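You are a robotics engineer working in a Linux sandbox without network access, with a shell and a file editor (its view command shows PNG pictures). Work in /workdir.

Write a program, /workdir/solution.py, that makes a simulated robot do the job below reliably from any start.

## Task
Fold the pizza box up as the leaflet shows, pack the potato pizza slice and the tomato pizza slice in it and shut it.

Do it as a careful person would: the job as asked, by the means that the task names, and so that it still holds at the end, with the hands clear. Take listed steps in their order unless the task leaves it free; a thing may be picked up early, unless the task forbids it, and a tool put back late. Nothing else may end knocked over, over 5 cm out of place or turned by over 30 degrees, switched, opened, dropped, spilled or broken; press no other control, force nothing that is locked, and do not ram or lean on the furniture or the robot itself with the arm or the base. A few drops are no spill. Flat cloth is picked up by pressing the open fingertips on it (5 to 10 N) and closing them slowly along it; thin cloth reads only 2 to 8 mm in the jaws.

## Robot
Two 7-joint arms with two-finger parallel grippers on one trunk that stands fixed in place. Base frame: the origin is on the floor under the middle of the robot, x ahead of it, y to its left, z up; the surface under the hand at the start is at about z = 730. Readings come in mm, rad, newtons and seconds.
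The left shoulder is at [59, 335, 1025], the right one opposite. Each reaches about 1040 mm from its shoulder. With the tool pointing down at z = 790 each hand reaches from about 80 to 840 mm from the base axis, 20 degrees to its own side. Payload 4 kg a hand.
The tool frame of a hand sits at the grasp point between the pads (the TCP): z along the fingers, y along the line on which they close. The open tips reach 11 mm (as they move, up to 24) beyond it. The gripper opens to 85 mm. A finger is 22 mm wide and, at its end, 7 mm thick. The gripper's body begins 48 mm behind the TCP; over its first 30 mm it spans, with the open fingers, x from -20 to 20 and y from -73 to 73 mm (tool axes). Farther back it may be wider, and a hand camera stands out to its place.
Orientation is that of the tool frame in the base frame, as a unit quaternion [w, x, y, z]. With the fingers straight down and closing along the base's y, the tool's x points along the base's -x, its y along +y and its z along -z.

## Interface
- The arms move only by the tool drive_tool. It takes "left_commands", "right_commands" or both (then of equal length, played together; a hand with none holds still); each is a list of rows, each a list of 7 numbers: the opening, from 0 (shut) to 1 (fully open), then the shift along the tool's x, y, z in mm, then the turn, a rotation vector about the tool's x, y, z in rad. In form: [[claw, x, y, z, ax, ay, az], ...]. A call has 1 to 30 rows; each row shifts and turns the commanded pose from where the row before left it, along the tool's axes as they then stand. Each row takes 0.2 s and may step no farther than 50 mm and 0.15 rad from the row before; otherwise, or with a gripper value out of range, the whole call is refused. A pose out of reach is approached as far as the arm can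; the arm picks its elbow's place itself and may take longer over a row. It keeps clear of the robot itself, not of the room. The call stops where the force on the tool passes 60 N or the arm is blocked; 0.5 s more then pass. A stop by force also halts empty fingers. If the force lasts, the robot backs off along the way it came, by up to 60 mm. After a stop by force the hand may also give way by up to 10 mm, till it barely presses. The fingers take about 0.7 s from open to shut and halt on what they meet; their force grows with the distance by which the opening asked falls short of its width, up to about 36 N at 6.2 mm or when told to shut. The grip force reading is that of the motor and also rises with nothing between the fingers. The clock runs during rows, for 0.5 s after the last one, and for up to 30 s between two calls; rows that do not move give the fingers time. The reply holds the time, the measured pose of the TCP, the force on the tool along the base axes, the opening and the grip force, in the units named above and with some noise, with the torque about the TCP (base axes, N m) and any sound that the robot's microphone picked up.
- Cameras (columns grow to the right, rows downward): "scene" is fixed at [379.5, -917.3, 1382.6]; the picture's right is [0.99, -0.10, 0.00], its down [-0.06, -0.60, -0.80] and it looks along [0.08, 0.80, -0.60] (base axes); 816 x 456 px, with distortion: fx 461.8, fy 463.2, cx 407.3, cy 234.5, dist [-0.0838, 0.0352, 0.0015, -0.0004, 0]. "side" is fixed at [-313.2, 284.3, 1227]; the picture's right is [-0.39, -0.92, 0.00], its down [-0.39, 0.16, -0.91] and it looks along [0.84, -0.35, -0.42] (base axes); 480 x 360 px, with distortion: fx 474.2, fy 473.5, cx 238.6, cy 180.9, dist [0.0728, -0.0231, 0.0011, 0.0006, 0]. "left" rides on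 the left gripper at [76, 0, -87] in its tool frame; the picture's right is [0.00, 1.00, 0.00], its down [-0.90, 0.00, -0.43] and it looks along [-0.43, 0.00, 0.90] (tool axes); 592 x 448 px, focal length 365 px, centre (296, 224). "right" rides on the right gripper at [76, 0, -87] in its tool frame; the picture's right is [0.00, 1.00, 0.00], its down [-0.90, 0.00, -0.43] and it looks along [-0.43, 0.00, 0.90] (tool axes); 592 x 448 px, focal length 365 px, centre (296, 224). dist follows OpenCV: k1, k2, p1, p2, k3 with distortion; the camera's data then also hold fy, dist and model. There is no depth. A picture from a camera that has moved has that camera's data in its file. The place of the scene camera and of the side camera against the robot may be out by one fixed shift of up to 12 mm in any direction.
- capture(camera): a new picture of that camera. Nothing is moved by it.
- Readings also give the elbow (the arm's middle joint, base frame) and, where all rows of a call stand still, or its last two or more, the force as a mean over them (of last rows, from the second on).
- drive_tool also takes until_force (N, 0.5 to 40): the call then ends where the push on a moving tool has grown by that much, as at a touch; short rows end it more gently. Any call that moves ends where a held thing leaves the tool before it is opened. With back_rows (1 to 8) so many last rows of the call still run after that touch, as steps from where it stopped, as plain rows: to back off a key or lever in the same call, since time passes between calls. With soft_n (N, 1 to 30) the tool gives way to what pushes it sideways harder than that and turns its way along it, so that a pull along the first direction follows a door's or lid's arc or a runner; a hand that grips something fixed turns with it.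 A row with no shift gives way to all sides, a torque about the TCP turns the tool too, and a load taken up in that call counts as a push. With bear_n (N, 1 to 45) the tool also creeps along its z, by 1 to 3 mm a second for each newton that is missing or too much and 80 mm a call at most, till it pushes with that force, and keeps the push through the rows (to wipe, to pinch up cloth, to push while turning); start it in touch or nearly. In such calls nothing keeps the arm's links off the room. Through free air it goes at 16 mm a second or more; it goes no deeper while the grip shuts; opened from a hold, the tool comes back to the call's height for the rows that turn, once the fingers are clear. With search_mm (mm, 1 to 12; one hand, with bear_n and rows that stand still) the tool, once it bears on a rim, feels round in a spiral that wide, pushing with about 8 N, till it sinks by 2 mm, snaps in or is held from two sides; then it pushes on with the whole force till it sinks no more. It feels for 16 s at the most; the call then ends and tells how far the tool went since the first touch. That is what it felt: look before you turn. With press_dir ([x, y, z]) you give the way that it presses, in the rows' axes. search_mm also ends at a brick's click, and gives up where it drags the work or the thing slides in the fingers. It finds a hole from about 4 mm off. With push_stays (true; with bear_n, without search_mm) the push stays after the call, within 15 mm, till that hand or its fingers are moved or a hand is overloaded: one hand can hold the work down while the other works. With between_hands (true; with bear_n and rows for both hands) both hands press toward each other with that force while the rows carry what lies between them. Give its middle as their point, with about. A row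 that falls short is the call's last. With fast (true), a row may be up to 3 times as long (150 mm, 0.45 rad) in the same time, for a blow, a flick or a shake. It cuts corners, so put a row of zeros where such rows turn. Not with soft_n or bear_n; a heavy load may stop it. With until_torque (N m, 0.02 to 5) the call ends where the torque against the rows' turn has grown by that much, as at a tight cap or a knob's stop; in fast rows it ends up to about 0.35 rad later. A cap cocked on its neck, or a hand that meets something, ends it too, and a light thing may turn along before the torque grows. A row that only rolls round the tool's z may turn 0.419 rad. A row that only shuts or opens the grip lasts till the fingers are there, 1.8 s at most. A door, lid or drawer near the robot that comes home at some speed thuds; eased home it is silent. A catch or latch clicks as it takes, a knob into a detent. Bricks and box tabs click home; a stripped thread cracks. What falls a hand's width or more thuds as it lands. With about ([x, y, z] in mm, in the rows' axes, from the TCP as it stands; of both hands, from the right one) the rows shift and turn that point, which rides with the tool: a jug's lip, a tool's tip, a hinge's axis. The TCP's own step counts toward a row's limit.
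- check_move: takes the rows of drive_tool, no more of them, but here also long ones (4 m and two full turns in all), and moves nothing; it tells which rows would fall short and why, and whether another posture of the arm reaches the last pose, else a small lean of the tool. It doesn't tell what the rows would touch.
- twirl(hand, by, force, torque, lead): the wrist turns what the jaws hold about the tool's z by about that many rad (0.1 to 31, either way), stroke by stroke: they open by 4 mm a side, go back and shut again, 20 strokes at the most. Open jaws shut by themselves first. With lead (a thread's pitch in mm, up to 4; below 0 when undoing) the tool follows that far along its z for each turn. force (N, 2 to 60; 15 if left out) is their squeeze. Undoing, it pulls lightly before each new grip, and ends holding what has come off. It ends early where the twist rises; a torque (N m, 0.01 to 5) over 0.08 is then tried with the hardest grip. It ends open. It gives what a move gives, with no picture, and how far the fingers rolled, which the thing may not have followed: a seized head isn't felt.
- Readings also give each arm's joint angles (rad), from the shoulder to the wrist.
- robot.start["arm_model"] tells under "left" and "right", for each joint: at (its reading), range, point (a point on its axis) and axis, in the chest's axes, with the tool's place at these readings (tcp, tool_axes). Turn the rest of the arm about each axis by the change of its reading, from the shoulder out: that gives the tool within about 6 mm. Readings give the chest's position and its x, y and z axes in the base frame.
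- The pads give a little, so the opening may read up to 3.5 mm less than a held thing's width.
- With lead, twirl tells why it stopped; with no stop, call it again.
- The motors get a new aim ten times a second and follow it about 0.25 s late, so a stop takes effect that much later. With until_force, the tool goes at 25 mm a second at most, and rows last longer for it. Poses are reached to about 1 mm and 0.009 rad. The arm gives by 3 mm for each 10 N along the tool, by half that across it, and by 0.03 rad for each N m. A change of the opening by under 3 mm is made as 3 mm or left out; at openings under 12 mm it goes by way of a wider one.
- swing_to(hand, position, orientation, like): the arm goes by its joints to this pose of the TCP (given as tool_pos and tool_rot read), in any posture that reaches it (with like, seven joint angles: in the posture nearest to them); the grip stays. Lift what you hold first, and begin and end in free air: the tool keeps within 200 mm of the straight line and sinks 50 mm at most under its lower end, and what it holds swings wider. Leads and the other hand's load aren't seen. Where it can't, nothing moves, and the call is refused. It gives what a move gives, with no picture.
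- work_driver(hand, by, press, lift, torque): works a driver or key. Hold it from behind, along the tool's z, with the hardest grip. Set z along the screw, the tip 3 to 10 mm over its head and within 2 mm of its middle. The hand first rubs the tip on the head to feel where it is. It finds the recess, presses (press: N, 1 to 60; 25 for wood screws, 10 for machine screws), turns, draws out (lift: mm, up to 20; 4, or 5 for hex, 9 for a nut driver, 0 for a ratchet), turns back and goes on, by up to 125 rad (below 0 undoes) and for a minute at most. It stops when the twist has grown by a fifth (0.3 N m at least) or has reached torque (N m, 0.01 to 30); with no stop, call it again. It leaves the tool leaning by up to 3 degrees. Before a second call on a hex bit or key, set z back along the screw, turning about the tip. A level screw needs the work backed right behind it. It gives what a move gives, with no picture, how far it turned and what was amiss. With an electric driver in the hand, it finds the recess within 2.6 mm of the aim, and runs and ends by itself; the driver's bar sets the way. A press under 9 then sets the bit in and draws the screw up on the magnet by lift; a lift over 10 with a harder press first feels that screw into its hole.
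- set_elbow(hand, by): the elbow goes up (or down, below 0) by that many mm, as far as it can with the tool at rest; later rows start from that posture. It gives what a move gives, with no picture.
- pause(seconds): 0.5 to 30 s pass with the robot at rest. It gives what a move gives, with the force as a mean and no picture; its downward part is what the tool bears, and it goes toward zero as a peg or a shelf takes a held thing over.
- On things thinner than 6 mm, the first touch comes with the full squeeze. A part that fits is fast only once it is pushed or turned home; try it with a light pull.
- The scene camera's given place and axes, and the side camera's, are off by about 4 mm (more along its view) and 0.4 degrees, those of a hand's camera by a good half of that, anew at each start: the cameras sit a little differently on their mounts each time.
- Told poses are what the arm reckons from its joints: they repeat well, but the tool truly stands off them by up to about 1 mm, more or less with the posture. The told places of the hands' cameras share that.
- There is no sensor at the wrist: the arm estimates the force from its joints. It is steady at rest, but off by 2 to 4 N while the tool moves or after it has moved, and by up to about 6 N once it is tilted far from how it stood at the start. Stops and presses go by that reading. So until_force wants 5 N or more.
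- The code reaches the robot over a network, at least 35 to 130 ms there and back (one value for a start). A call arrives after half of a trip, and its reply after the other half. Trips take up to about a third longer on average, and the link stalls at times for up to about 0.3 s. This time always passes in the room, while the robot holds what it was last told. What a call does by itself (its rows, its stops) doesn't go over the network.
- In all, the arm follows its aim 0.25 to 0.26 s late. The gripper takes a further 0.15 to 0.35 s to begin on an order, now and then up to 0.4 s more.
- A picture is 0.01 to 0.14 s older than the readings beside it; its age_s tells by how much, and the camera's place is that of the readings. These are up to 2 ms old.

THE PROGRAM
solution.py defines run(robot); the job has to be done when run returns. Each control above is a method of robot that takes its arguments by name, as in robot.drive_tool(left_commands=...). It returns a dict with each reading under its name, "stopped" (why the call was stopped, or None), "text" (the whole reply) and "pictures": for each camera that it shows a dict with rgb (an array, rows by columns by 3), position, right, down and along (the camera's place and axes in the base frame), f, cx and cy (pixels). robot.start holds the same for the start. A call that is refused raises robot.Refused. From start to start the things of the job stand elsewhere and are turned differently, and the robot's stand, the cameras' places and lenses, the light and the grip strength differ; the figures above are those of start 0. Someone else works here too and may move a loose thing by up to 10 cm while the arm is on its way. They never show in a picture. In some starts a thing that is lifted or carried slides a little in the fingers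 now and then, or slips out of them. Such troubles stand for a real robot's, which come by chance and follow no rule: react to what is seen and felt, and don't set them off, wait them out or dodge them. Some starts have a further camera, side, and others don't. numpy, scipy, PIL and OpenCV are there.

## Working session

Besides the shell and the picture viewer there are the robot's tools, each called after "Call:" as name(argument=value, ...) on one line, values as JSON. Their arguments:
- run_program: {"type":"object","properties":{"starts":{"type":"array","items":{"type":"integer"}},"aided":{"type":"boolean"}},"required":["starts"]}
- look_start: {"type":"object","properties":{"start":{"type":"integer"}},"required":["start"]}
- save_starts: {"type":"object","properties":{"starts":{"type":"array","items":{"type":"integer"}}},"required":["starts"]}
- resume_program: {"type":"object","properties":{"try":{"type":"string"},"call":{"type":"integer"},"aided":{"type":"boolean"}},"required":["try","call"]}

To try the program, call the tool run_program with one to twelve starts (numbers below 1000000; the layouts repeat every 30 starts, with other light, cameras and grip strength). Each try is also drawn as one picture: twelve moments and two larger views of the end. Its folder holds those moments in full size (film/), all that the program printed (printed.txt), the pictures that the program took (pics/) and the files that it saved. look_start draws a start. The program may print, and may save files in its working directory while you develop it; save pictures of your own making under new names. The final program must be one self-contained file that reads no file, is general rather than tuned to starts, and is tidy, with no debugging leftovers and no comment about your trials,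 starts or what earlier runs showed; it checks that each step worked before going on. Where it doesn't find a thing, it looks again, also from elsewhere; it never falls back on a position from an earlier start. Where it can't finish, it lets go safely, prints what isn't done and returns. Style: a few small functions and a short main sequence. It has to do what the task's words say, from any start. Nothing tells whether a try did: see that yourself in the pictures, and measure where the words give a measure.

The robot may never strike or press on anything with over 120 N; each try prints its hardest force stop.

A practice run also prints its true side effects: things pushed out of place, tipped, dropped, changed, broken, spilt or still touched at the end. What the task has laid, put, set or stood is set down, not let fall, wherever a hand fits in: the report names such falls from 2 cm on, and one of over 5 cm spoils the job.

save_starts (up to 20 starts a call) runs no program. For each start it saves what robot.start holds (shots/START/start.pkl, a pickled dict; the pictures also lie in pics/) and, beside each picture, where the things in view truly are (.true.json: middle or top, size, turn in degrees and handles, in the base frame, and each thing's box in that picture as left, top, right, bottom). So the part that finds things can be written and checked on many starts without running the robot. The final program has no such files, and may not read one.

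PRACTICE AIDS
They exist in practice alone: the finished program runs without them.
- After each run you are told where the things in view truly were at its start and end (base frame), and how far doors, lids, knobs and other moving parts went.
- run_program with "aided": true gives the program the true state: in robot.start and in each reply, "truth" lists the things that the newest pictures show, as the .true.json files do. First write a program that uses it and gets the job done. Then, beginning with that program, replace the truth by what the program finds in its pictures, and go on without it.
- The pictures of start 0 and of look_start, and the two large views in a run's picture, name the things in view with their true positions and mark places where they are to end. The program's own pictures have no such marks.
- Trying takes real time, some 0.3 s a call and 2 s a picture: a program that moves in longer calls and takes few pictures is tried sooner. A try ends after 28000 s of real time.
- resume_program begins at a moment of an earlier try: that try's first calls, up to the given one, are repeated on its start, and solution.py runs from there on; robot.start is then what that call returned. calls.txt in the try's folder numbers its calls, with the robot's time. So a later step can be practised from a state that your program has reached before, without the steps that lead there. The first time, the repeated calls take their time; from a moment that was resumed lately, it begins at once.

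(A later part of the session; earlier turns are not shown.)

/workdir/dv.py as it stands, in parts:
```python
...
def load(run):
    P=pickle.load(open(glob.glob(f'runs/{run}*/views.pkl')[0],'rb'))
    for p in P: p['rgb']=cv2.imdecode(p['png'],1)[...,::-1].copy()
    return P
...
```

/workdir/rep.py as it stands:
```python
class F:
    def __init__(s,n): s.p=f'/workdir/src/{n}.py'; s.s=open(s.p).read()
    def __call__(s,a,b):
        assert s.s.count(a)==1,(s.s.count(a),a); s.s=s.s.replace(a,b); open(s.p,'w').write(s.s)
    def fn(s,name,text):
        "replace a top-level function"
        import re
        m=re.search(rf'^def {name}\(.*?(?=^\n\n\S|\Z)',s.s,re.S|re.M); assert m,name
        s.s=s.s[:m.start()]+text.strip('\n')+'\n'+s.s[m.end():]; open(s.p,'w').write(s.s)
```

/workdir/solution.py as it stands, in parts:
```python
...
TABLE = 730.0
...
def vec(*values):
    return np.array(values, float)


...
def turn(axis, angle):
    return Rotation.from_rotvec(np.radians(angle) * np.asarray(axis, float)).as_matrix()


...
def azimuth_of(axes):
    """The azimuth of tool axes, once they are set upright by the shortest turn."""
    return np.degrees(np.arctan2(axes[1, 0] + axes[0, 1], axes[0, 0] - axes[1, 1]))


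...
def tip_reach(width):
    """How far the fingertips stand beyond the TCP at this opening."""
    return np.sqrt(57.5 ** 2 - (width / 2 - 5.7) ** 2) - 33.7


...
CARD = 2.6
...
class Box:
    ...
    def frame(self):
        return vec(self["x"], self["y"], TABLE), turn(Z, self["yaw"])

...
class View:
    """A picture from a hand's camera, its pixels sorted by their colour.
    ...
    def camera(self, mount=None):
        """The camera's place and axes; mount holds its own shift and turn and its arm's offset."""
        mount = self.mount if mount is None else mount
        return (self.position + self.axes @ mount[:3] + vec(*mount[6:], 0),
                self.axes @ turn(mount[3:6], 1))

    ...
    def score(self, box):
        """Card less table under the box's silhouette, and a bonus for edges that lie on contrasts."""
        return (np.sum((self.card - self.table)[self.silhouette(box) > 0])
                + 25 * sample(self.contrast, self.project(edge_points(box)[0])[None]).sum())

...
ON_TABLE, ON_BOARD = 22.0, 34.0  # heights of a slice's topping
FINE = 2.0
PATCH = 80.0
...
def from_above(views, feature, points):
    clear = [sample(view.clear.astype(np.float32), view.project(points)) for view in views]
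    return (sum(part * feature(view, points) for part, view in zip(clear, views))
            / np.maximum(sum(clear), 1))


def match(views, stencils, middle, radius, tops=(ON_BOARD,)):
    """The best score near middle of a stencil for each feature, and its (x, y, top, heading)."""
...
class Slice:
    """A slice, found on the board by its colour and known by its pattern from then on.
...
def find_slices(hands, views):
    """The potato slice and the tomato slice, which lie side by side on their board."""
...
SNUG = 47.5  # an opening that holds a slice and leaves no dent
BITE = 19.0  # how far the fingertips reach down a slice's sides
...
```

```bash
cd /workdir && for r in 076_start108 076_start110; do echo "#### $r"; cat runs/$r/log.txt | sed -n '/== find/,$p' | grep -v -E 'go_to_vie|lower_lid|tuck_flap|shut_lid' | cut -c1-150 | head -75; done; python3 - <<'E'
import json,glob
f=glob.glob('/workdir/shots/*/pics/*.true.json')[0]
for t in json.load(open(f)):
    if 'slice' in t['name'] or 'board' in t['name']: print(t)
E
```

```text
#### 076_start108
== find pic 43 call 218 0.75 pot at 496,186,34,153
[493] pick:3 L(4,-403,60) w67.8 | 
== find pic 44 call 220 0.57 pot at 494,186,34,153
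[498] pick:8 L(6,-402,19) w67.8 | 
[499] pick:10 L(6,-402,19) w57.0 g0.1 | 
[501] pick:10 L(6,-402,20) w47.7 g1.6 | 
[503] pick:12 L(6,-402,75) w47.7 g1.3 | 
== hold True 0.77 g1.3 slid 0 rel None
[508] carry:4 L(33,3,73) e(-2,-0,-1) F(1,-1,-1) w47.7 g1.3 | 
== watch same
== hold True 0.48 g1.3 slid 0 rel None
[511] set_down:3 L(35,2,75) w47.7 g1.4 | 
[513] set_down:6 L(34,4,33) w47.7 g1.9 | 
== hold True 0.51 g1.9 slid 0 rel None
[515] set_down:6 L(35,4,10) w47.7 g2.0 | 
[518] set_down:12 L(35,3,130) w57.6 g0.1 | 
== inspect call 237 pic 51 real 1201 at 445,-213,172 mis 0.003 err  :: front=92 top=85 inner=95 back=25 lid=16 flap=59 s+=89 w+=85 e++=86 e+-=83 s-=90
[521] from_near:1 L(35,3,188) w67.8 | 
== find pic 52 call 239 0.68 pot at 412,-209,34,264
[527] pick:3 L(33,3,61) w67.8 | 
== find pic 53 call 241 0.55 pot at 410,-213,22,264
[531] pick:8 L(34,5,14) e(-1,-0,6) F(1,-2,11) w68.8 | 
[533] pick:10 L(35,6,11) e(-0,0,4) F(-0,-0,9) w57.6 g1.3 | 
[534] pick:10 L(35,5,10) e(1,-0,3) F(1,1,6) w48.6 g2.8 | 
[536] pick:12 L(35,5,74) w48.3 g1.6 | 
== hold True 0.71 g1.6 slid 0 rel None
[538] carry:4 L(35,3,75) w48.3 g0.8 | 
== watch same
== hold True 0.61 g0.8 slid 2 rel None
[541] set_down:3 L(35,3,74) w48.3 g1.6 | 
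[542] set_down:6 L(35,3,34) w48.3 g1.5 | 
== hold True 0.68 g1.5 slid 0 rel None
[545] set_down:6 L(35,3,10) w48.3 g1.0 | 
[548] set_down:12 L(35,3,130) w57.3 g0.0 | 
== inspect call 258 pic 60 real 1286 at 445,-213,172 mis 0.003 err  :: front=92 top=85 inner=95 back=25 lid=16 flap=59 s+=89 w+=85 e++=86 e+-=83 s-=90
[553] from_near:1 L(35,3,190) w68.5 | 
== find pic 61 call 260 0.70 pot at 412,-207,34,261
[558] pick:3 L(33,-1,60) w68.5 | 
== find pic 62 call 262 0.54 pot at 410,-213,22,261
[562] pick:8 L(34,6,13) e(-1,1,5) F(0,-1,10) w69.4 | 
[563] pick:10 L(35,6,11) e(-0,1,3) F(-0,1,5) w57.9 g1.4 | 
[565] pick:10 L(35,5,9) w48.0 g2.2 | 
[567] pick:12 L(35,5,75) w47.7 g1.7 | 
== hold True 0.73 g1.7 slid 0 rel None
[569] carry:4 L(35,4,74) w47.7 g1.0 | 
== watch same
== hold True 0.70 g1.0 slid 0 rel None
[571] set_down:3 L(35,3,74) w47.7 g1.9 | 
[574] set_down:6 L(35,2,32) w47.7 g1.4 | 
== hold True 0.78 g1.4 slid 0 rel None
[577] set_down:6 L(35,3,11) w47.7 g1.7 | 
[580] set_down:12 L(36,3,131) w57.6 g0.0 | 
== inspect call 279 pic 69 real 1361 at 445,-213,172 mis 0.003 err  :: front=92 top=85 inner=95 back=25 lid=16 flap=59 s+=89 w+=85 e++=86 e+-=83 s-=90
[584] from_near:1 L(35,3,189) w67.8 | 
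== find pic 70 call 281 0.65 pot at 412,-203,34,264
[590] pick:3 L(34,-5,61) w67.8 | 
== find pic 71 call 283 0.51 pot at 412,-209,22,264
[593] pick:8 L(32,2,13) e(-1,0,5) F(1,-0,9) w68.8 | 
[595] pick:10 L(33,2,10) e(-1,1,3) F(2,0,7) w57.6 g1.4 | 
[596] pick:10 L(34,2,9) e(1,1,2) F(0,-0,6) w48.3 g2.9 | 
[598] pick:12 L(34,1,74) w47.7 g1.5 | 
== hold True 0.71 g1.5 slid 0 rel None
[601] carry:4 L(35,2,75) w47.7 g1.7 | 
== watch same
== hold True 0.67 g1.7 slid 0 rel None
[604] set_down:3 L(35,3,74) w47.7 g1.6 | 
[606] set_down:6 L(35,2,32) w47.7 g1.9 | 
== hold True 0.75 g1.9 slid 0 rel None
[609] set_down:6 L(35,2,11) w47.7 g1.8 | 
[611] set_down:12 L(35,3,130) w57.6 g0.1 | 
== inspect call 300 pic 78 real 1433 at 445,-213,172 mis 0.003 err  :: front=92 top=85 inner=95 back=25 lid=15 flap=59 s+=90 w+=85 e++=86 e+-=83 s-=90
[614] from_near:1 L(36,3,189) w68.5 | 
== find pic 79 call 302 0.65 pot at 412,-209,22,264
[624] from_near:1 L(39,-323,189) w68.5 | 
== find pic 80 call 304 1.07 tom at 450,112,34,327
#### 076_start110
== find pic 47 call 242 0.65 pot at 656,296,34,129
[528] pick:3 L(-213,-471,62) w68.0 | 
== find pic 48 call 244 0.59 pot at 656,298,34,129
[532] pick:8 L(-213,-472,18) w68.0 | 
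[533] pick:10 L(-213,-473,18) w56.8 g0.0 | 
   ! stopped in row 5 (left hand): the held thing left the tool
[537] pick:10 L(-212,-473,20) w48.4 g1.9 | 
[538] pick:12 L(-212,-472,74) w48.4 g1.9 | 
== hold True 0.84 g1.9 slid 0 rel None
[545] carry:4 L(36,2,73) w48.4 g1.3 | 
== watch same
== hold True 0.73 g1.3 slid 0 rel None
[547] set_down:3 L(35,2,74) w48.4 g1.8 | 
[549] set_down:6 L(35,3,32) w48.4 g1.8 | 
== hold True 0.63 g1.8 slid 0 rel None
[552] set_down:6 L(34,3,11) w48.4 g1.5 | 
[555] set_down:12 L(35,3,130) w57.2 g0.1 | 
== inspect call 262 pic 55 real 1246 at 438,-171,179 mis 0.003 err  :: front=91 top=85 inner=95 back=29 lid=15 flap=59 s+=89 w+=88 e++=86 e+-=85 s-=90
[558] from_near:1 L(36,4,189) w68.0 | 
== find pic 56 call 264 0.73 pot at 405,-176,22,270
[566] from_near:1 L(-140,-419,188) w68.0 | 
== find pic 57 call 266 1.05 tom at 584,248,34,120
[572] pick:3 L(-142,-422,60) w68.4 | 
== find pic 58 call 268 0.99 tom at 584,248,34,120
[575] pick:8 L(-140,-421,18) w68.0 | 
[576] pick:10 L(-140,-421,19) w57.2 g0.0 | 
[578] pick:10 L(-140,-421,19) w47.6 g1.5 | 
[580] pick:12 L(-140,-420,74) w47.6 g1.7 | 
== hold True 0.84 g1.7 slid 0 rel None
[586] carry:4 L(-36,3,74) w47.6 g1.1 | 
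== watch same
== hold True 0.83 g1.1 slid 0 rel None
[588] set_down:3 L(-35,2,74) w47.6 g1.4 | 
[590] set_down:6 L(-35,3,32) w47.6 g1.7 | 
== hold True 0.70 g1.7 slid 0 rel None
   ! stopped in row 3 (left hand): the held thing left the tool
[592] set_down:6 L(-34,3,10) w47.6 g1.9 | 
== hold True 0.70 g1.9 slid 0 rel None
[594] set_down:6 L(-35,3,11) w47.6 g1.6 | 
[598] set_down:12 L(-34,3,131) w57.6 g0.1 | 
== inspect call 287 pic 66 real 1345 at 438,-171,179 mis 0.003 err  :: front=91 top=85 inner=95 back=29 lid=15 flap=59 s+=89 w+=88 e++=86 e+-=85 s-=90
[601] from_near:1 L(-35,3,190) w68.0 | 
== find pic 67 call 289 0.99 tom at 471,-179,22,270
   ! stopped in row 1 (right hand): the held thing left the tool
   ! stopped in row 1 (right hand): the held thing left the tool
== inspect call 313 pic 69 real 1453 at 438,-172,179 mis 0.005 err  :: front=92 top=85 inner=95 back=94 lid=91 flap=92 s+=90 w+=89 e++=85 e+-=86 s-=91Traceback (most recent call last):
  File "<stdin>", line 4, in <module>
TypeError: string indices must be integers, not 'str'
```

```bash
cd /workdir && cat x3.py; for r in runs/04[4-9]* runs/05[0-2]*; do echo "# $r"; cat $r/log.txt 2>/dev/null | grep -E '^  [a-zA-Z0-9]+.* w[0-9]' | head -24 | cut -c1-130; done | head -120; cat x9.py; cat x9.par
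```

```text
import json as _js
def _which(robot):
    t={q['name']:q for q in robot.start['truth']}['potato pizza slice']
    best=None
    for s in range(30):
        d=_js.load(open(f'/workdir/shots/{s}/pics/000_scene.true.json'))
        q=[q for q in (d if isinstance(d,list) else d['things']) if q['name']=='potato pizza slice'][0]
        e=np.linalg.norm(np.subtract(q['centre'],t['centre']))
        if best is None or e<best[0]: best=(e,s)
    return best[1]
PLAN={11:(15,[52,48.5,45.3,42.1]),2:(21,[52,48.5,45.3,42.1]),1:(21,[52,48.5,45.3,42.1,38.9]),13:(21,[52,48.5,45.3,42.1,38.9,35.7]),20:(15,[52,48.5,45.3,42.1]),3:(15,[52,48.5]),5:(21,[52,48.5]),9:(15,[43])}
def _run(robot):
    H=Hands(robot); s=_which(robot); z,ws=PLAN[s]; _say('start',s,z,ws)
    t=_T['potato pizza slice']; p=vec(*t['centre'][:2],34,t['yaw']+90); az=facing(p[3])
    pos=vec(470,200,1056)
    H.note(robot.swing_to(hand=L,position=pos.tolist(),orientation=[0,0,1,0],like=POSTURE[L])); H.sync(L)
    H.travel({L:[over((470,200),a,300,68) for a in np.linspace(180,az,5)[1:]]})
    at=partial(over,p,az)
    H.travel({L:[at(190,68),at(60,68)]})
    H.move({L:[at(46,68),at(z,68)]},12)
    H.move({L:[at(z,w) for w in (62,56)]})
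    def st(tag):
        r=H.reading; _say(f"  {tag} w{H.width(L):.1f} g{H.grip(L):.1f}",_T['potato pizza slice']['centre'],_T['potato pizza slice']['size'],_T['potato pizza slice']['tilt'])
    for w in ws:
        r=robot.drive_tool(left_commands=[[w/85,0,0,0,0,0,0]]*3); H.note(r); st(f'ask {w}')
        H.note(robot.pause(seconds=1)); st('   pause')
        H.aim[L]=(*H.aim[L][:2],w)
    H.travel({L:[at(34,w),at(76,w)]},15); st('lifted')
    H.note(robot.pause(seconds=2)); st('   pause')
    H.move({L:[at(z,w)]},8); st('down')
    H.travel({L:[at(z,57)]*3+[at(130,57)]},20); st('end')
# runs/044_start11
# runs/044_start12
# runs/044_start20
# runs/044_start3
# runs/045_start11
# runs/046_start11
# runs/047_start11
# runs/047_start20
# runs/047_start25
# runs/047_start3
# runs/048_start1
# runs/048_start13
# runs/048_start2
# runs/048_start20
# runs/049_start11
# runs/049_start2
# runs/050_start2
# runs/051_start2
# runs/052_start11
# runs/052_start2

def run(robot):
    W,N=eval(open('/workdir/x9.par').read())
    robot=_Robot(robot); H=Hands(robot); p=held_place(H); az=p[3]
    def say(tag):
        t=_T['potato pizza slice']; hp=held_place(H)
        print(tag,f"t{H.reading['clock']:.1f} w{H.width(L):.1f} g{H.grip(L):.1f} Fz{H.force(L)[2]:.1f} hand",_f(hp),'rel',_f((vec(*t['centre'])-hp[:3]-(0,0,720))@turn(Z,hp[3])),'tilt',t['tilt'],(H.reading['stopped'] or '')[:20])
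    _play=Hands.play
    def play(s,rows):
        r=_play(s,rows); say(' '); return r
    Hands.play=play
    H.look(L); say('start')
    at=partial(over,p,az)
    H.move({L:[(*H.aim[L][:2],W)]*5})
    H.travel({L:[at(up,W) for up in (34,CARRY)]},15); H.look(L)
    for q in np.linspace((*p[:2],az),(389,-234,85),N+1)[1:]:
        H.move({L:[over(q,q[2],CARRY,W)]},25)
47.5,1
```

```bash
cd /workdir && for r in runs/053* runs/054*; do echo "# $r: $(grep -v -E '^\[' $r/log.txt 2>/dev/null | grep -v END | sed -E 's/\[[^]]*\]//g; s/ +/ /g' | tr '\n' ';' | cut -c1-520)"; done; diff runs/075*/solution.py runs/076_start100/solution.py | head -80
```

```text
# runs/053_start1: start 1 21 ; ! left hand OOR: row 11 (row 11: joint 6, 7 at its end ; short by 1.0 mm and 0.052 rad); ! left hand OOR: row 1 (row 1: joint 6, 7 at its end ; short by 1.0 mm and 0.122 rad); ! left hand OOR: row 1 (row 1: joint 6, 7 at its end ; short by 8.0 mm and 0.122 rad); ! left hand OOR: row 1 (row 1: joint 6, 7 at its end ; short by 18.0 mm and 0.122 rad); ! left hand OOR: row 1 (row 1: joint 6, 7 at its end ; short by 10.0 mm and 0.07 rad); ! left hand OOR: row 1 (row 1: joint 6, 7 at its end ; short by 10.0 
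# runs/053_start11: start 11 15 ; ! left hand OOR: row 12 (row 12: joint 6, 7 at its end ; short by 1.0 mm and 0.122 rad); ! left hand OOR: row 1 (row 1: joint 6, 7 at its end ; short by 38.0 mm and 0.087 rad); ! left hand OOR: row 1 (row 1: joint 6, 7 at its end ; short by 37.0 mm and 0.07 rad); ! left hand OOR: row 1 (row 1: joint 6, 7 at its end ; short by 9.0 mm and 0.017 rad); ! left hand OOR: row 1 (row 1: joint 6, 7 at its end ; short by 9.0 mm and 0.017 rad); ! left hand OOR: row 1 (row 1: joint 6, 7 at its end ; short by 35.0
# runs/053_start13: start 13 21 ; ! left hand OOR: row 12 (row 12: joint 6, 7 at its end ; short by 3.0 mm and 0.07 rad); ! left hand OOR: row 4 (row 4: joint 6, 7 at its end ; short by 23.0 mm and 0.07 rad); ! left hand OOR: row 3 (row 3: joint 6, 7 at its end ; short by 37.0 mm and 0.017 rad); ! left hand OOR: row 3 (row 3: joint 6, 7 at its end ; short by 11.0 mm and 0.017 rad); ! left hand OOR: row 2 (row 2: joint 6, 7 at its end ; short by 12.0 mm and 0.017 rad); ! left hand OOR: row 1 (row 1: joint 6, 7 at its end ; short by 30.
# runs/053_start2: start 2 21 ; ! left hand OOR: row 11 (row 11: joint 6, 7 at its end ; short by 2.0 mm and 0.14 rad); ! left hand OOR: row 1 (row 1: joint 6, 7 at its end ; short by 1.0 mm and 0.122 rad); ! left hand OOR: row 1 (row 1: joint 6, 7 at its end ; short by 6.0 mm and 0.122 rad); ! left hand OOR: row 1 (row 1: joint 6, 7 at its end ; short by 13.0 mm and 0.122 rad); ! left hand OOR: row 1 (row 1: joint 6, 7 at its end ; short by 10.0 mm and 0.087 rad); ! left hand OOR: row 1 (row 1: joint 6, 7 at its end ; short by 10.0 
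# runs/053_start20: start 20 15 ; ! left hand OOR: row 11 (row 11: joint 6, 7 at its end ; short by 1.0 mm and 0.14 rad); ! left hand OOR: row 1 (row 1: joint 6, 7 at its end ; short by 1.0 mm and 0.14 rad); ! left hand OOR: row 1 (row 1: joint 6, 7 at its end ; short by 12.0 mm and 0.14 rad); ! left hand OOR: row 1 (row 1: joint 6, 7 at its end ; short by 16.0 mm and 0.14 rad); ! left hand OOR: row 1 (row 1: joint 6, 7 at its end ; short by 11.0 mm and 0.087 rad); ! left hand OOR: row 1 (row 1: joint 6, 7 at its end ; short by 11.0 m
# runs/053_start3: start 3 15 ; ! left hand OOR: row 12 (row 12: joint 6, 7 at its end ; short by 1.0 mm and 0.122 rad); ! left hand OOR: row 1 (row 1: joint 6, 7 at its end ; short by 2.0 mm and 0.14 rad); ! left hand OOR: row 1 (row 1: joint 6, 7 at its end ; short by 11.0 mm and 0.14 rad); ! left hand OOR: row 1 (row 1: joint 6, 7 at its end ; short by 20.0 mm and 0.14 rad); ! left hand OOR: row 1 (row 1: joint 6, 7 at its end ; short by 9.0 mm and 0.07 rad); ! left hand OOR: row 1 (row 1: joint 6, 7 at its end ; short by 10.0 mm 
# runs/053_start5: start 5 21 ; ! left hand OOR: row 12 (row 12: joint 6, 7 at its end ; short by 1.0 mm and 0.122 rad); ! left hand OOR: row 1 (row 1: joint 6, 7 at its end ; short by 1.0 mm and 0.122 rad); ! left hand OOR: row 1 (row 1: joint 6, 7 at its end ; short by 19.0 mm and 0.122 rad); ! left hand OOR: row 1 (row 1: joint 6, 7 at its end ; short by 28.0 mm and 0.122 rad); ! left hand OOR: row 1 (row 1: joint 6, 7 at its end ; short by 10.0 mm and 0.052 rad); ! left hand OOR: row 1 (row 1: joint 6, 7 at its end ; short by 9.0
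# runs/053_start9: start 9 15 ; ! left hand OOR: row 11 (row 11: joint 6, 7 at its end ; short by 1.0 mm and 0.14 rad); ! left hand OOR: row 1 (row 1: joint 6, 7 at its end ; short by 1.0 mm and 0.122 rad); ! left hand OOR: row 1 (row 1: joint 6, 7 at its end ; short by 9.0 mm and 0.122 rad); ! left hand OOR: row 1 (row 1: joint 6, 7 at its end ; short by 14.0 mm and 0.122 rad); ! left hand OOR: row 1 (row 1: joint 6, 7 at its end ; short by 11.0 mm and 0.087 rad); ! left hand OOR: row 1 (row 1: joint 6, 7 at its end ; short by 11.0 
# runs/054_start1: start 1 21 ; ask 52 w52.5 g0.0 0; pause w52.5 g0.1 0; ask 48.5 w48.9 g1.3 0; pause w48.9 g1.2 0; ask 45.3 w46.5 g2.1 0; pause w46.5 g2.6 0; ask 42.1 w43.5 g4.7 0; pause w43.5 g5.0 0; ask 38.9 w40.8 g7.7 0; pause w40.8 g8.3 0; lifted w40.8 g7.4 0; pause w40.8 g7.8 0; down w40.8 g7.0 0; end w57.3 g0.2 0;
# runs/054_start11: start 11 15 ; ask 52 w52.7 g1.0 0; pause w52.7 g1.0 0; ask 48.5 w48.3 g2.8 0; pause w48.3 g1.8 0; ask 45.3 w45.6 g3.2 0; pause w45.6 g2.9 0; ask 42.1 w39.9 g10.2 0; pause w42.4 g5.3 0; lifted w42.0 g4.5 0; pause w42.0 g4.8 0; down w42.0 g4.5 1; end w57.5 g0.0 0;
# runs/054_start13: start 13 21 ; ask 52 w52.4 g0.1 0; pause w52.4 g0.3 0; ask 48.5 w48.8 g2.0 0; pause w48.8 g1.0 0; ! stopped in row 3 (left hand): the held thing left the tool; ask 45.3 w46.1 g2.2 0; pause w46.1 g2.6 0; ask 42.1 w43.6 g10.4 0; pause w43.6 g3.6 0; ask 38.9 w41.2 g6.9 0; pause w41.2 g7.0 0; ask 35.7 w38.3 g7.4 0; pause w38.3 g7.4 0; lifted w38.3 g7.1 0; pause w38.3 g7.0 0; down w38.3 g7.1 0; end w56.9 g0.1 0;
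# runs/054_start2: start 2 21 ; ask 52 w52.4 g0.0 0; pause w52.4 g0.1 0; ! stopped in row 3 (left hand): the held thing left the tool; ask 48.5 w51.3 g0.5 0; pause w49.7 g1.5 0; ask 45.3 w45.9 g2.9 0; pause w45.9 g2.7 0; ask 42.1 w42.1 g0.0 0; pause w43.2 g2.3 0; lifted w43.2 g2.1 0; pause w43.2 g2.0 0; down w43.2 g2.4 0; end w57.2 g0.0 0;
# runs/054_start3: start 3 15 ; ask 52 w52.0 g0.3 0; pause w52.0 g0.3 0; ask 48.5 w46.8 g2.4 0; pause w46.8 g3.1 0; lifted w46.8 g1.9 0; pause w46.8 g2.0 0; down w46.8 g2.1 0; end w57.6 g0.0 0;
1098c1098,1099
< SNUG = 46.0  # an opening that holds a slice and leaves no dent
---
> LOOSE = 57.0  # an opening just wider than a slice
> SNUG = 47.5  # an opening that holds a slice and leaves no dent
1149c1150
<     for width in SNUG + 7, SNUG + 3.5, SNUG:
---
>     for width in LOOSE, SNUG:
1168c1169
<     hands.travel({L: [(position, axes, 57)] * 3 + [at(CARRY, 57), at(130, 57)]}, 20)
---
>     hands.travel({L: [(position, axes, LOOSE)] * 3 + [at(CARRY, LOOSE), at(130, LOOSE)]}, 20)
1427,1438d1427
< 
< def run(robot):
<     def ask(w,n=1,dz=0.0):
<         return robot.drive_tool(left_commands=[[w/85,0,0,dz,0,0,0]]*n)
<     f=lambda r:f"{r['left_grip_width']:.1f}/{r['left_gripper_force']:.1f}{'!' if r['stopped'] else ''}"
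<     for w in (68,57,53.5):
<         print('from',w,file=_LOG)
<         for i in range(40):
<             o=[f(ask(w,3))]
<             r=ask(47.5,1,1.0*(-1)**(i+1)); o+=[f(r)]
<             r=robot.pause(seconds=0.5)
<             print(*o,f(r),end=' | ' if i%4<3 else '\n',file=_LOG,flush=True)
```

```bash
cd /workdir && python3 - <<'E'
from dv import *
P=load('082_start126')
p=P[-6]
for k,t in p['truth'].items():
    if 'slice' in k or 'board' in k: print(t)
E
for r in runs/082_*; do echo $r; grep '== inspect' $r/log.txt | cut -c1-60 | tail -5 | tr '\n' '|'; echo; grep -n -m1 '== find' $r/log.txt; done; sed -n 200,215p runs/082_start126/calls.txt; cat x1.py
```

```text
{'name': 'potato pizza slice', 'centre': [397.0, -210.0, 745.0], 'size': [52.0, 130.0, 24.0], 'yaw': 175.0, 'tilt': 0, 'foot_top_z': [733.0, 757.0]}
{'name': 'tomato pizza slice', 'centre': [464.0, -214.0, 774.0], 'size': [52.0, 130.0, 24.0], 'yaw': 175.0, 'tilt': 0, 'foot_top_z': [761.0, 786.0]}
{'name': 'small serving board', 'centre': [388.0, 190.0, 736.0], 'size': [165.0, 165.0, 12.0], 'yaw': 45.0, 'tilt': 0, 'foot_top_z': [730.0, 742.0]}
runs/082_start121
== inspect call 198 pic 38 real 865 at 427,-235,176 mis 0.00|== inspect call 210 pic 40 real 926 at 428,-236,176 mis 0.00|== inspect call 231 pic 49 real 1005 at 426,-236,176 mis 0.0|== inspect call 254 pic 59 real 1084 at 428,-235,176 mis 0.0|== inspect call 279 pic 62 real 1172 at 428,-236,176 mis 0.0|
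177:== find pic 41 call 212 0.90 pot at 442,204,34,12 err -1,-1,-2,-1
runs/082_start124
== inspect call 214 pic 42 real 902 at 434,-212,176 mis 0.00|== inspect call 226 pic 44 real 960 at 435,-214,176 mis 0.00|== inspect call 248 pic 53 real 1038 at 432,-212,176 mis 0.0|== inspect call 271 pic 63 real 1119 at 433,-212,176 mis 0.0|== inspect call 298 pic 66 real 1212 at 432,-210,177 mis 0.0|
191:== find pic 45 call 228 0.87 pot at 352,200,34,24 err -2,-0,-2,-1
runs/082_start125
== inspect call 206 pic 40 real 878 at 428,-236,173 mis 0.00|== inspect call 217 pic 42 real 925 at 430,-238,173 mis 0.00|== inspect call 228 pic 44 real 975 at 430,-240,173 mis 0.00|== inspect call 239 pic 46 real 1019 at 431,-242,173 mis 0.0|== inspect call 250 pic 48 real 1061 at 432,-242,173 mis 0.0|
runs/082_start126
== inspect call 208 pic 40 real 898 at 434,-208,174 mis 0.00|== inspect call 229 pic 49 real 974 at 430,-206,175 mis 0.00|== inspect call 248 pic 58 real 1045 at 430,-206,175 mis 0.0|== inspect call 289 pic 77 real 1213 at 433,-206,174 mis 0.0|== inspect call 316 pic 80 real 1326 at 435,-200,175 mis 0.0|
175:== find pic 41 call 210 0.79 pot at 360,158,34,318 err -3,-3,-2,1
runs/082_start62
== inspect call 237 pic 52 real 986 at 431,-207,178 mis 0.00|== inspect call 248 pic 54 real 1033 at 432,-209,178 mis 0.0|== inspect call 269 pic 63 real 1097 at 429,-207,179 mis 0.0|== inspect call 293 pic 73 real 1183 at 432,-207,179 mis 0.0|== inspect call 321 pic 76 real 1278 at 432,-205,179 mis 0.0|
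202:== find pic 55 call 250 0.77 pot at 416,160,34,153 err 0,-1,-2,2
runs/082_start86
== inspect call 195 pic 38 real 839 at 388,-302,177 mis 0.00|== inspect call 207 pic 40 real 894 at 388,-303,177 mis 0.00|== inspect call 228 pic 49 real 964 at 384,-301,177 mis 0.00|== inspect call 251 pic 59 real 1051 at 384,-302,177 mis 0.0|== inspect call 277 pic 62 real 1129 at 384,-299,177 mis 0.0|
174:== find pic 41 call 209 0.83 pot at 304,170,34,249 err -1,-3,-2,2
200 451.6 s drive_tool
201 454.2 s drive_tool
202 461.0 s drive_tool
203 462.6 s drive_tool
204 465.4 s drive_tool
205 466.8 s drive_tool
206 469.8 s drive_tool
207 469.9 s capture
208 470.1 s capture
209 474.7 s drive_tool
210 474.8 s capture
211 480.5 s drive_tool
212 480.6 s capture
213 484.6 s drive_tool
214 486.2 s drive_tool
215 487.8 s drive_tool
def resume(H,box,free,slices):
    for piece, side in zip(slices, (1, -1)):
        box = pack(H, box, piece, side)
    shut(H,box)
```

```bash
cd /workdir && cp -r src src_v2 && python3 - <<'E'
from rep import F
f=F('e_slices')
f('''def grid(middle, top, radius, heading=0.0):
    """A square grid of base-frame points at this height over the table."""
    steps = np.arange(-radius, radius + 1, FINE)
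    offsets = np.dstack(np.meshgrid(steps, steps, [0.0], indexing="ij"))
    return vec(*middle, TABLE + top) + offsets @ turn(Z, heading).T


def oblong(size):
    return (np.abs(grid((0, 0), 0, PATCH)[..., :2]) <= size / 2).all(axis=2)
''','''def level(middle, top, heading=0.0):
    """A slice's place is (x, y, top, heading, tilt about x, tilt about y); this one lies level."""
    return vec(*middle[:2], top, heading, 0, 0)


def on_top_of(place, offsets):
    """Points given along, across and above the top of a slice at this place, in the base frame."""
    return place[:3] + TABLE * Z + offsets @ (turn((*place[4:], 0), 1) @ turn(Z, place[3])).T


def grid(place, radius=PATCH):
    steps = np.arange(-radius, radius + 1, FINE)
    return on_top_of(place, np.dstack(np.meshgrid(steps, steps, [0.0], indexing="ij")))


def oblong(size):
    return (np.abs(grid(np.zeros(6))[..., :2]) <= size / 2).all(axis=2)
''')
f("view.camera()[0][2] - points[0, 0, 2], 50)","view.camera()[0][2] - points[..., 2].mean(), 50)")
f('''def match(views, stencils, middle, radius, tops=(ON_BOARD,)):
    """The best score near middle of a stencil for each feature, and its (x, y, top, heading)."""
    best = (-np.inf, None)
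    for top in tops:
        points = grid(middle, top, radius)
        images = [from_above(views, feature, points) for feature in stencils]
        for heading in range(0, 360, 3):
            spin = cv2.getRotationMatrix2D((PATCH / FINE,) * 2, heading, 1)
''','''def match(views, stencils, places, radius, turns=range(0, 360, 3)):
    """The best score of a stencil for each feature in the planes of these places, and its place."""
    best = (-np.inf, None)
    for place in places:
        points = grid(place, radius)
        images = [from_above(views, feature, points) for feature in stencils]
        for angle in turns:
            spin = cv2.getRotationMatrix2D((PATCH / FINE,) * 2, angle, 1)
''')
f("best = (score[cell], vec(*points[cell][:2], top, heading))","best = (score[cell], vec(*points[cell] - TABLE * Z, place[3] + angle, *place[4:]))")
f("grid(place[:2], place[2], PATCH, place[3])","grid(place)")
f('''        middle = match(views, outline, middle, radius)[1][:2]
        (self.score, self.place), view = max(
            ((match([view], outline, middle, 90), view) for view in views), key=lambda found: found[0][0])
''','''        near = level(match(views, outline, [level(middle, ON_BOARD)], radius)[1], ON_BOARD)
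        (self.score, self.place), view = max(
            ((match([view], outline, [near], 90), view) for view in views), key=lambda found: found[0][0])
''')
f("match(views, self.stencils, self.place[:2], radius, tops)","match(views, self.stencils, [level(self.place, top) for top in tops], radius)")
f("return (outline @ turn(Z, self.place[3]).T + self.place[:3] + TABLE * Z - origin) @ frame","return (on_top_of(self.place, outline) - origin) @ frame")
f("return vec(*(position + tip_reach(SNUG) * axes[:, 2] + (BITE - TABLE) * Z), azimuth_of(axes))","tip = position + tip_reach(SNUG) * axes[:, 2]\n    return level(tip, tip[2] + BITE - TABLE, azimuth_of(axes))")
f("piece.in_hand, held[:2], 90, held[2] - np.arange(0, 17, 2))","piece.in_hand,\n                         [level(held, held[2] - down) for down in range(0, 17, 2)], 90)")
f("piece.place = vec(*slot, CARD + ON_TABLE, azimuth)","piece.place = level(slot, CARD + ON_TABLE, azimuth)")
E
./build final; cp final_v2.py solution.py
cat > t30.py <<'E'
from dv import *
import json,time,os
D='runs/083_start129/pics/'
def V(n,w):
    f=glob.glob(D+n+'.json')[0]; p=json.load(open(f)); p['rgb']=cv2.imread(f[:-5]+'.png')[...,::-1].copy(); return View(p,np.zeros(8),w)
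names=sorted(os.path.basename(f)[:-5] for f in glob.glob(D+'*.json'))
first=[n for n in names if int(n[:3])>0][:8]; print(first)
views=[V(n,0) for n in first]
yellow,red=find_slices(None,views)if 0 else (None,None)
red = Slice(views, sauce, 0.3, (500, 0), 600); yellow = Slice(views, potato, -1.5, red.place[:2], 160)
print(yellow.place,red.place)
tops=np.arange(22,80,12)
for n in ['285_left','287_left','324_left','326_left','331_left','333_left']:
    v=V(n,68); c=(588,200) if n<'3' else (540,26)
    t=time.time(); s,p=match([v],yellow.stencils,[level(c,q) for q in tops],110); print(n,'flat',round(s,2),p,round(time.time()-t,1))
    t=time.time(); s,p2=match([v],yellow.stencils,[vec(*c,q,p[3],a,b) for q in tops for a in range(-30,31,15) for b in range(-30,31,15)],110,range(-15,16,3)); print(n,'  tilt',round(s,2),p2,round(time.time()-t,1))
    t=time.time(); s,p2=match([v],yellow.stencils,[p2+(0,0,q,0,a,b) for q in (-4,0,4) for a in (-5,0,5) for b in (-5,0,5)],86,range(-4,5,2)); print(n,'  fine',round(s,2),p2,round(time.time()-t,1))
E
python3 t30.py
```

```text
1324 core.py
['005_left', '006_right', '009_left', '010_right', '012_left', '013_right', '016_left', '017_right']
[586. 196.  34. 327.   0.   0.] [532. 132.  34. 321.   0.   0.]
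285_left flat 0.67 [584. 200.  34. 327.   0.   0.] 1.8
285_left   tilt 0.78 [583.6 200.5  34.  327.    0.    0. ] 6.1
285_left   fine 0.78 [583.6 200.5  34.  327.    0.    0. ] 0.6
287_left flat 0.49 [584. 200.  34. 327.   0.   0.] 2.3
287_left   tilt 0.59 [585.2 199.4  34.  327.    0.    0. ] 5.6
287_left   fine 0.61 [581.9 201.6  30.  327.    0.    0. ] 0.5
324_left flat 0.58 [534.  18.  22.   9.   0.   0.] 1.8
324_left   tilt 0.71 [537.   19.7  32.3   9.   15.    0. ] 4.8
324_left   fine 0.71 [537.   19.7  32.3   9.   15.    0. ] 0.5
326_left flat 0.27 [534.  18.  22.   9.   0.   0.] 1.8
326_left   tilt 0.53 [540.9  20.3  32.5   9.   15.    0. ] 5.4
326_left   fine 0.59 [539.   20.   28.4   9.   15.    0. ] 0.6
331_left flat 0.56 [534.  18.  22.   9.   0.   0.] 1.9
331_left   tilt 0.67 [537.3  17.8  31.8   9.   15.    0. ] 5.3
331_left   fine 0.67 [537.   19.7  28.3   9.   15.    0. ] 0.5
333_left flat 0.26 [534.  18.  22.   9.   0.   0.] 1.9
333_left   tilt 0.55 [540.9  20.3  32.5   9.   15.    0. ] 5.5
333_left   fine 0.59 [537.   19.7  28.3   9.   15.    0. ] 0.6
```

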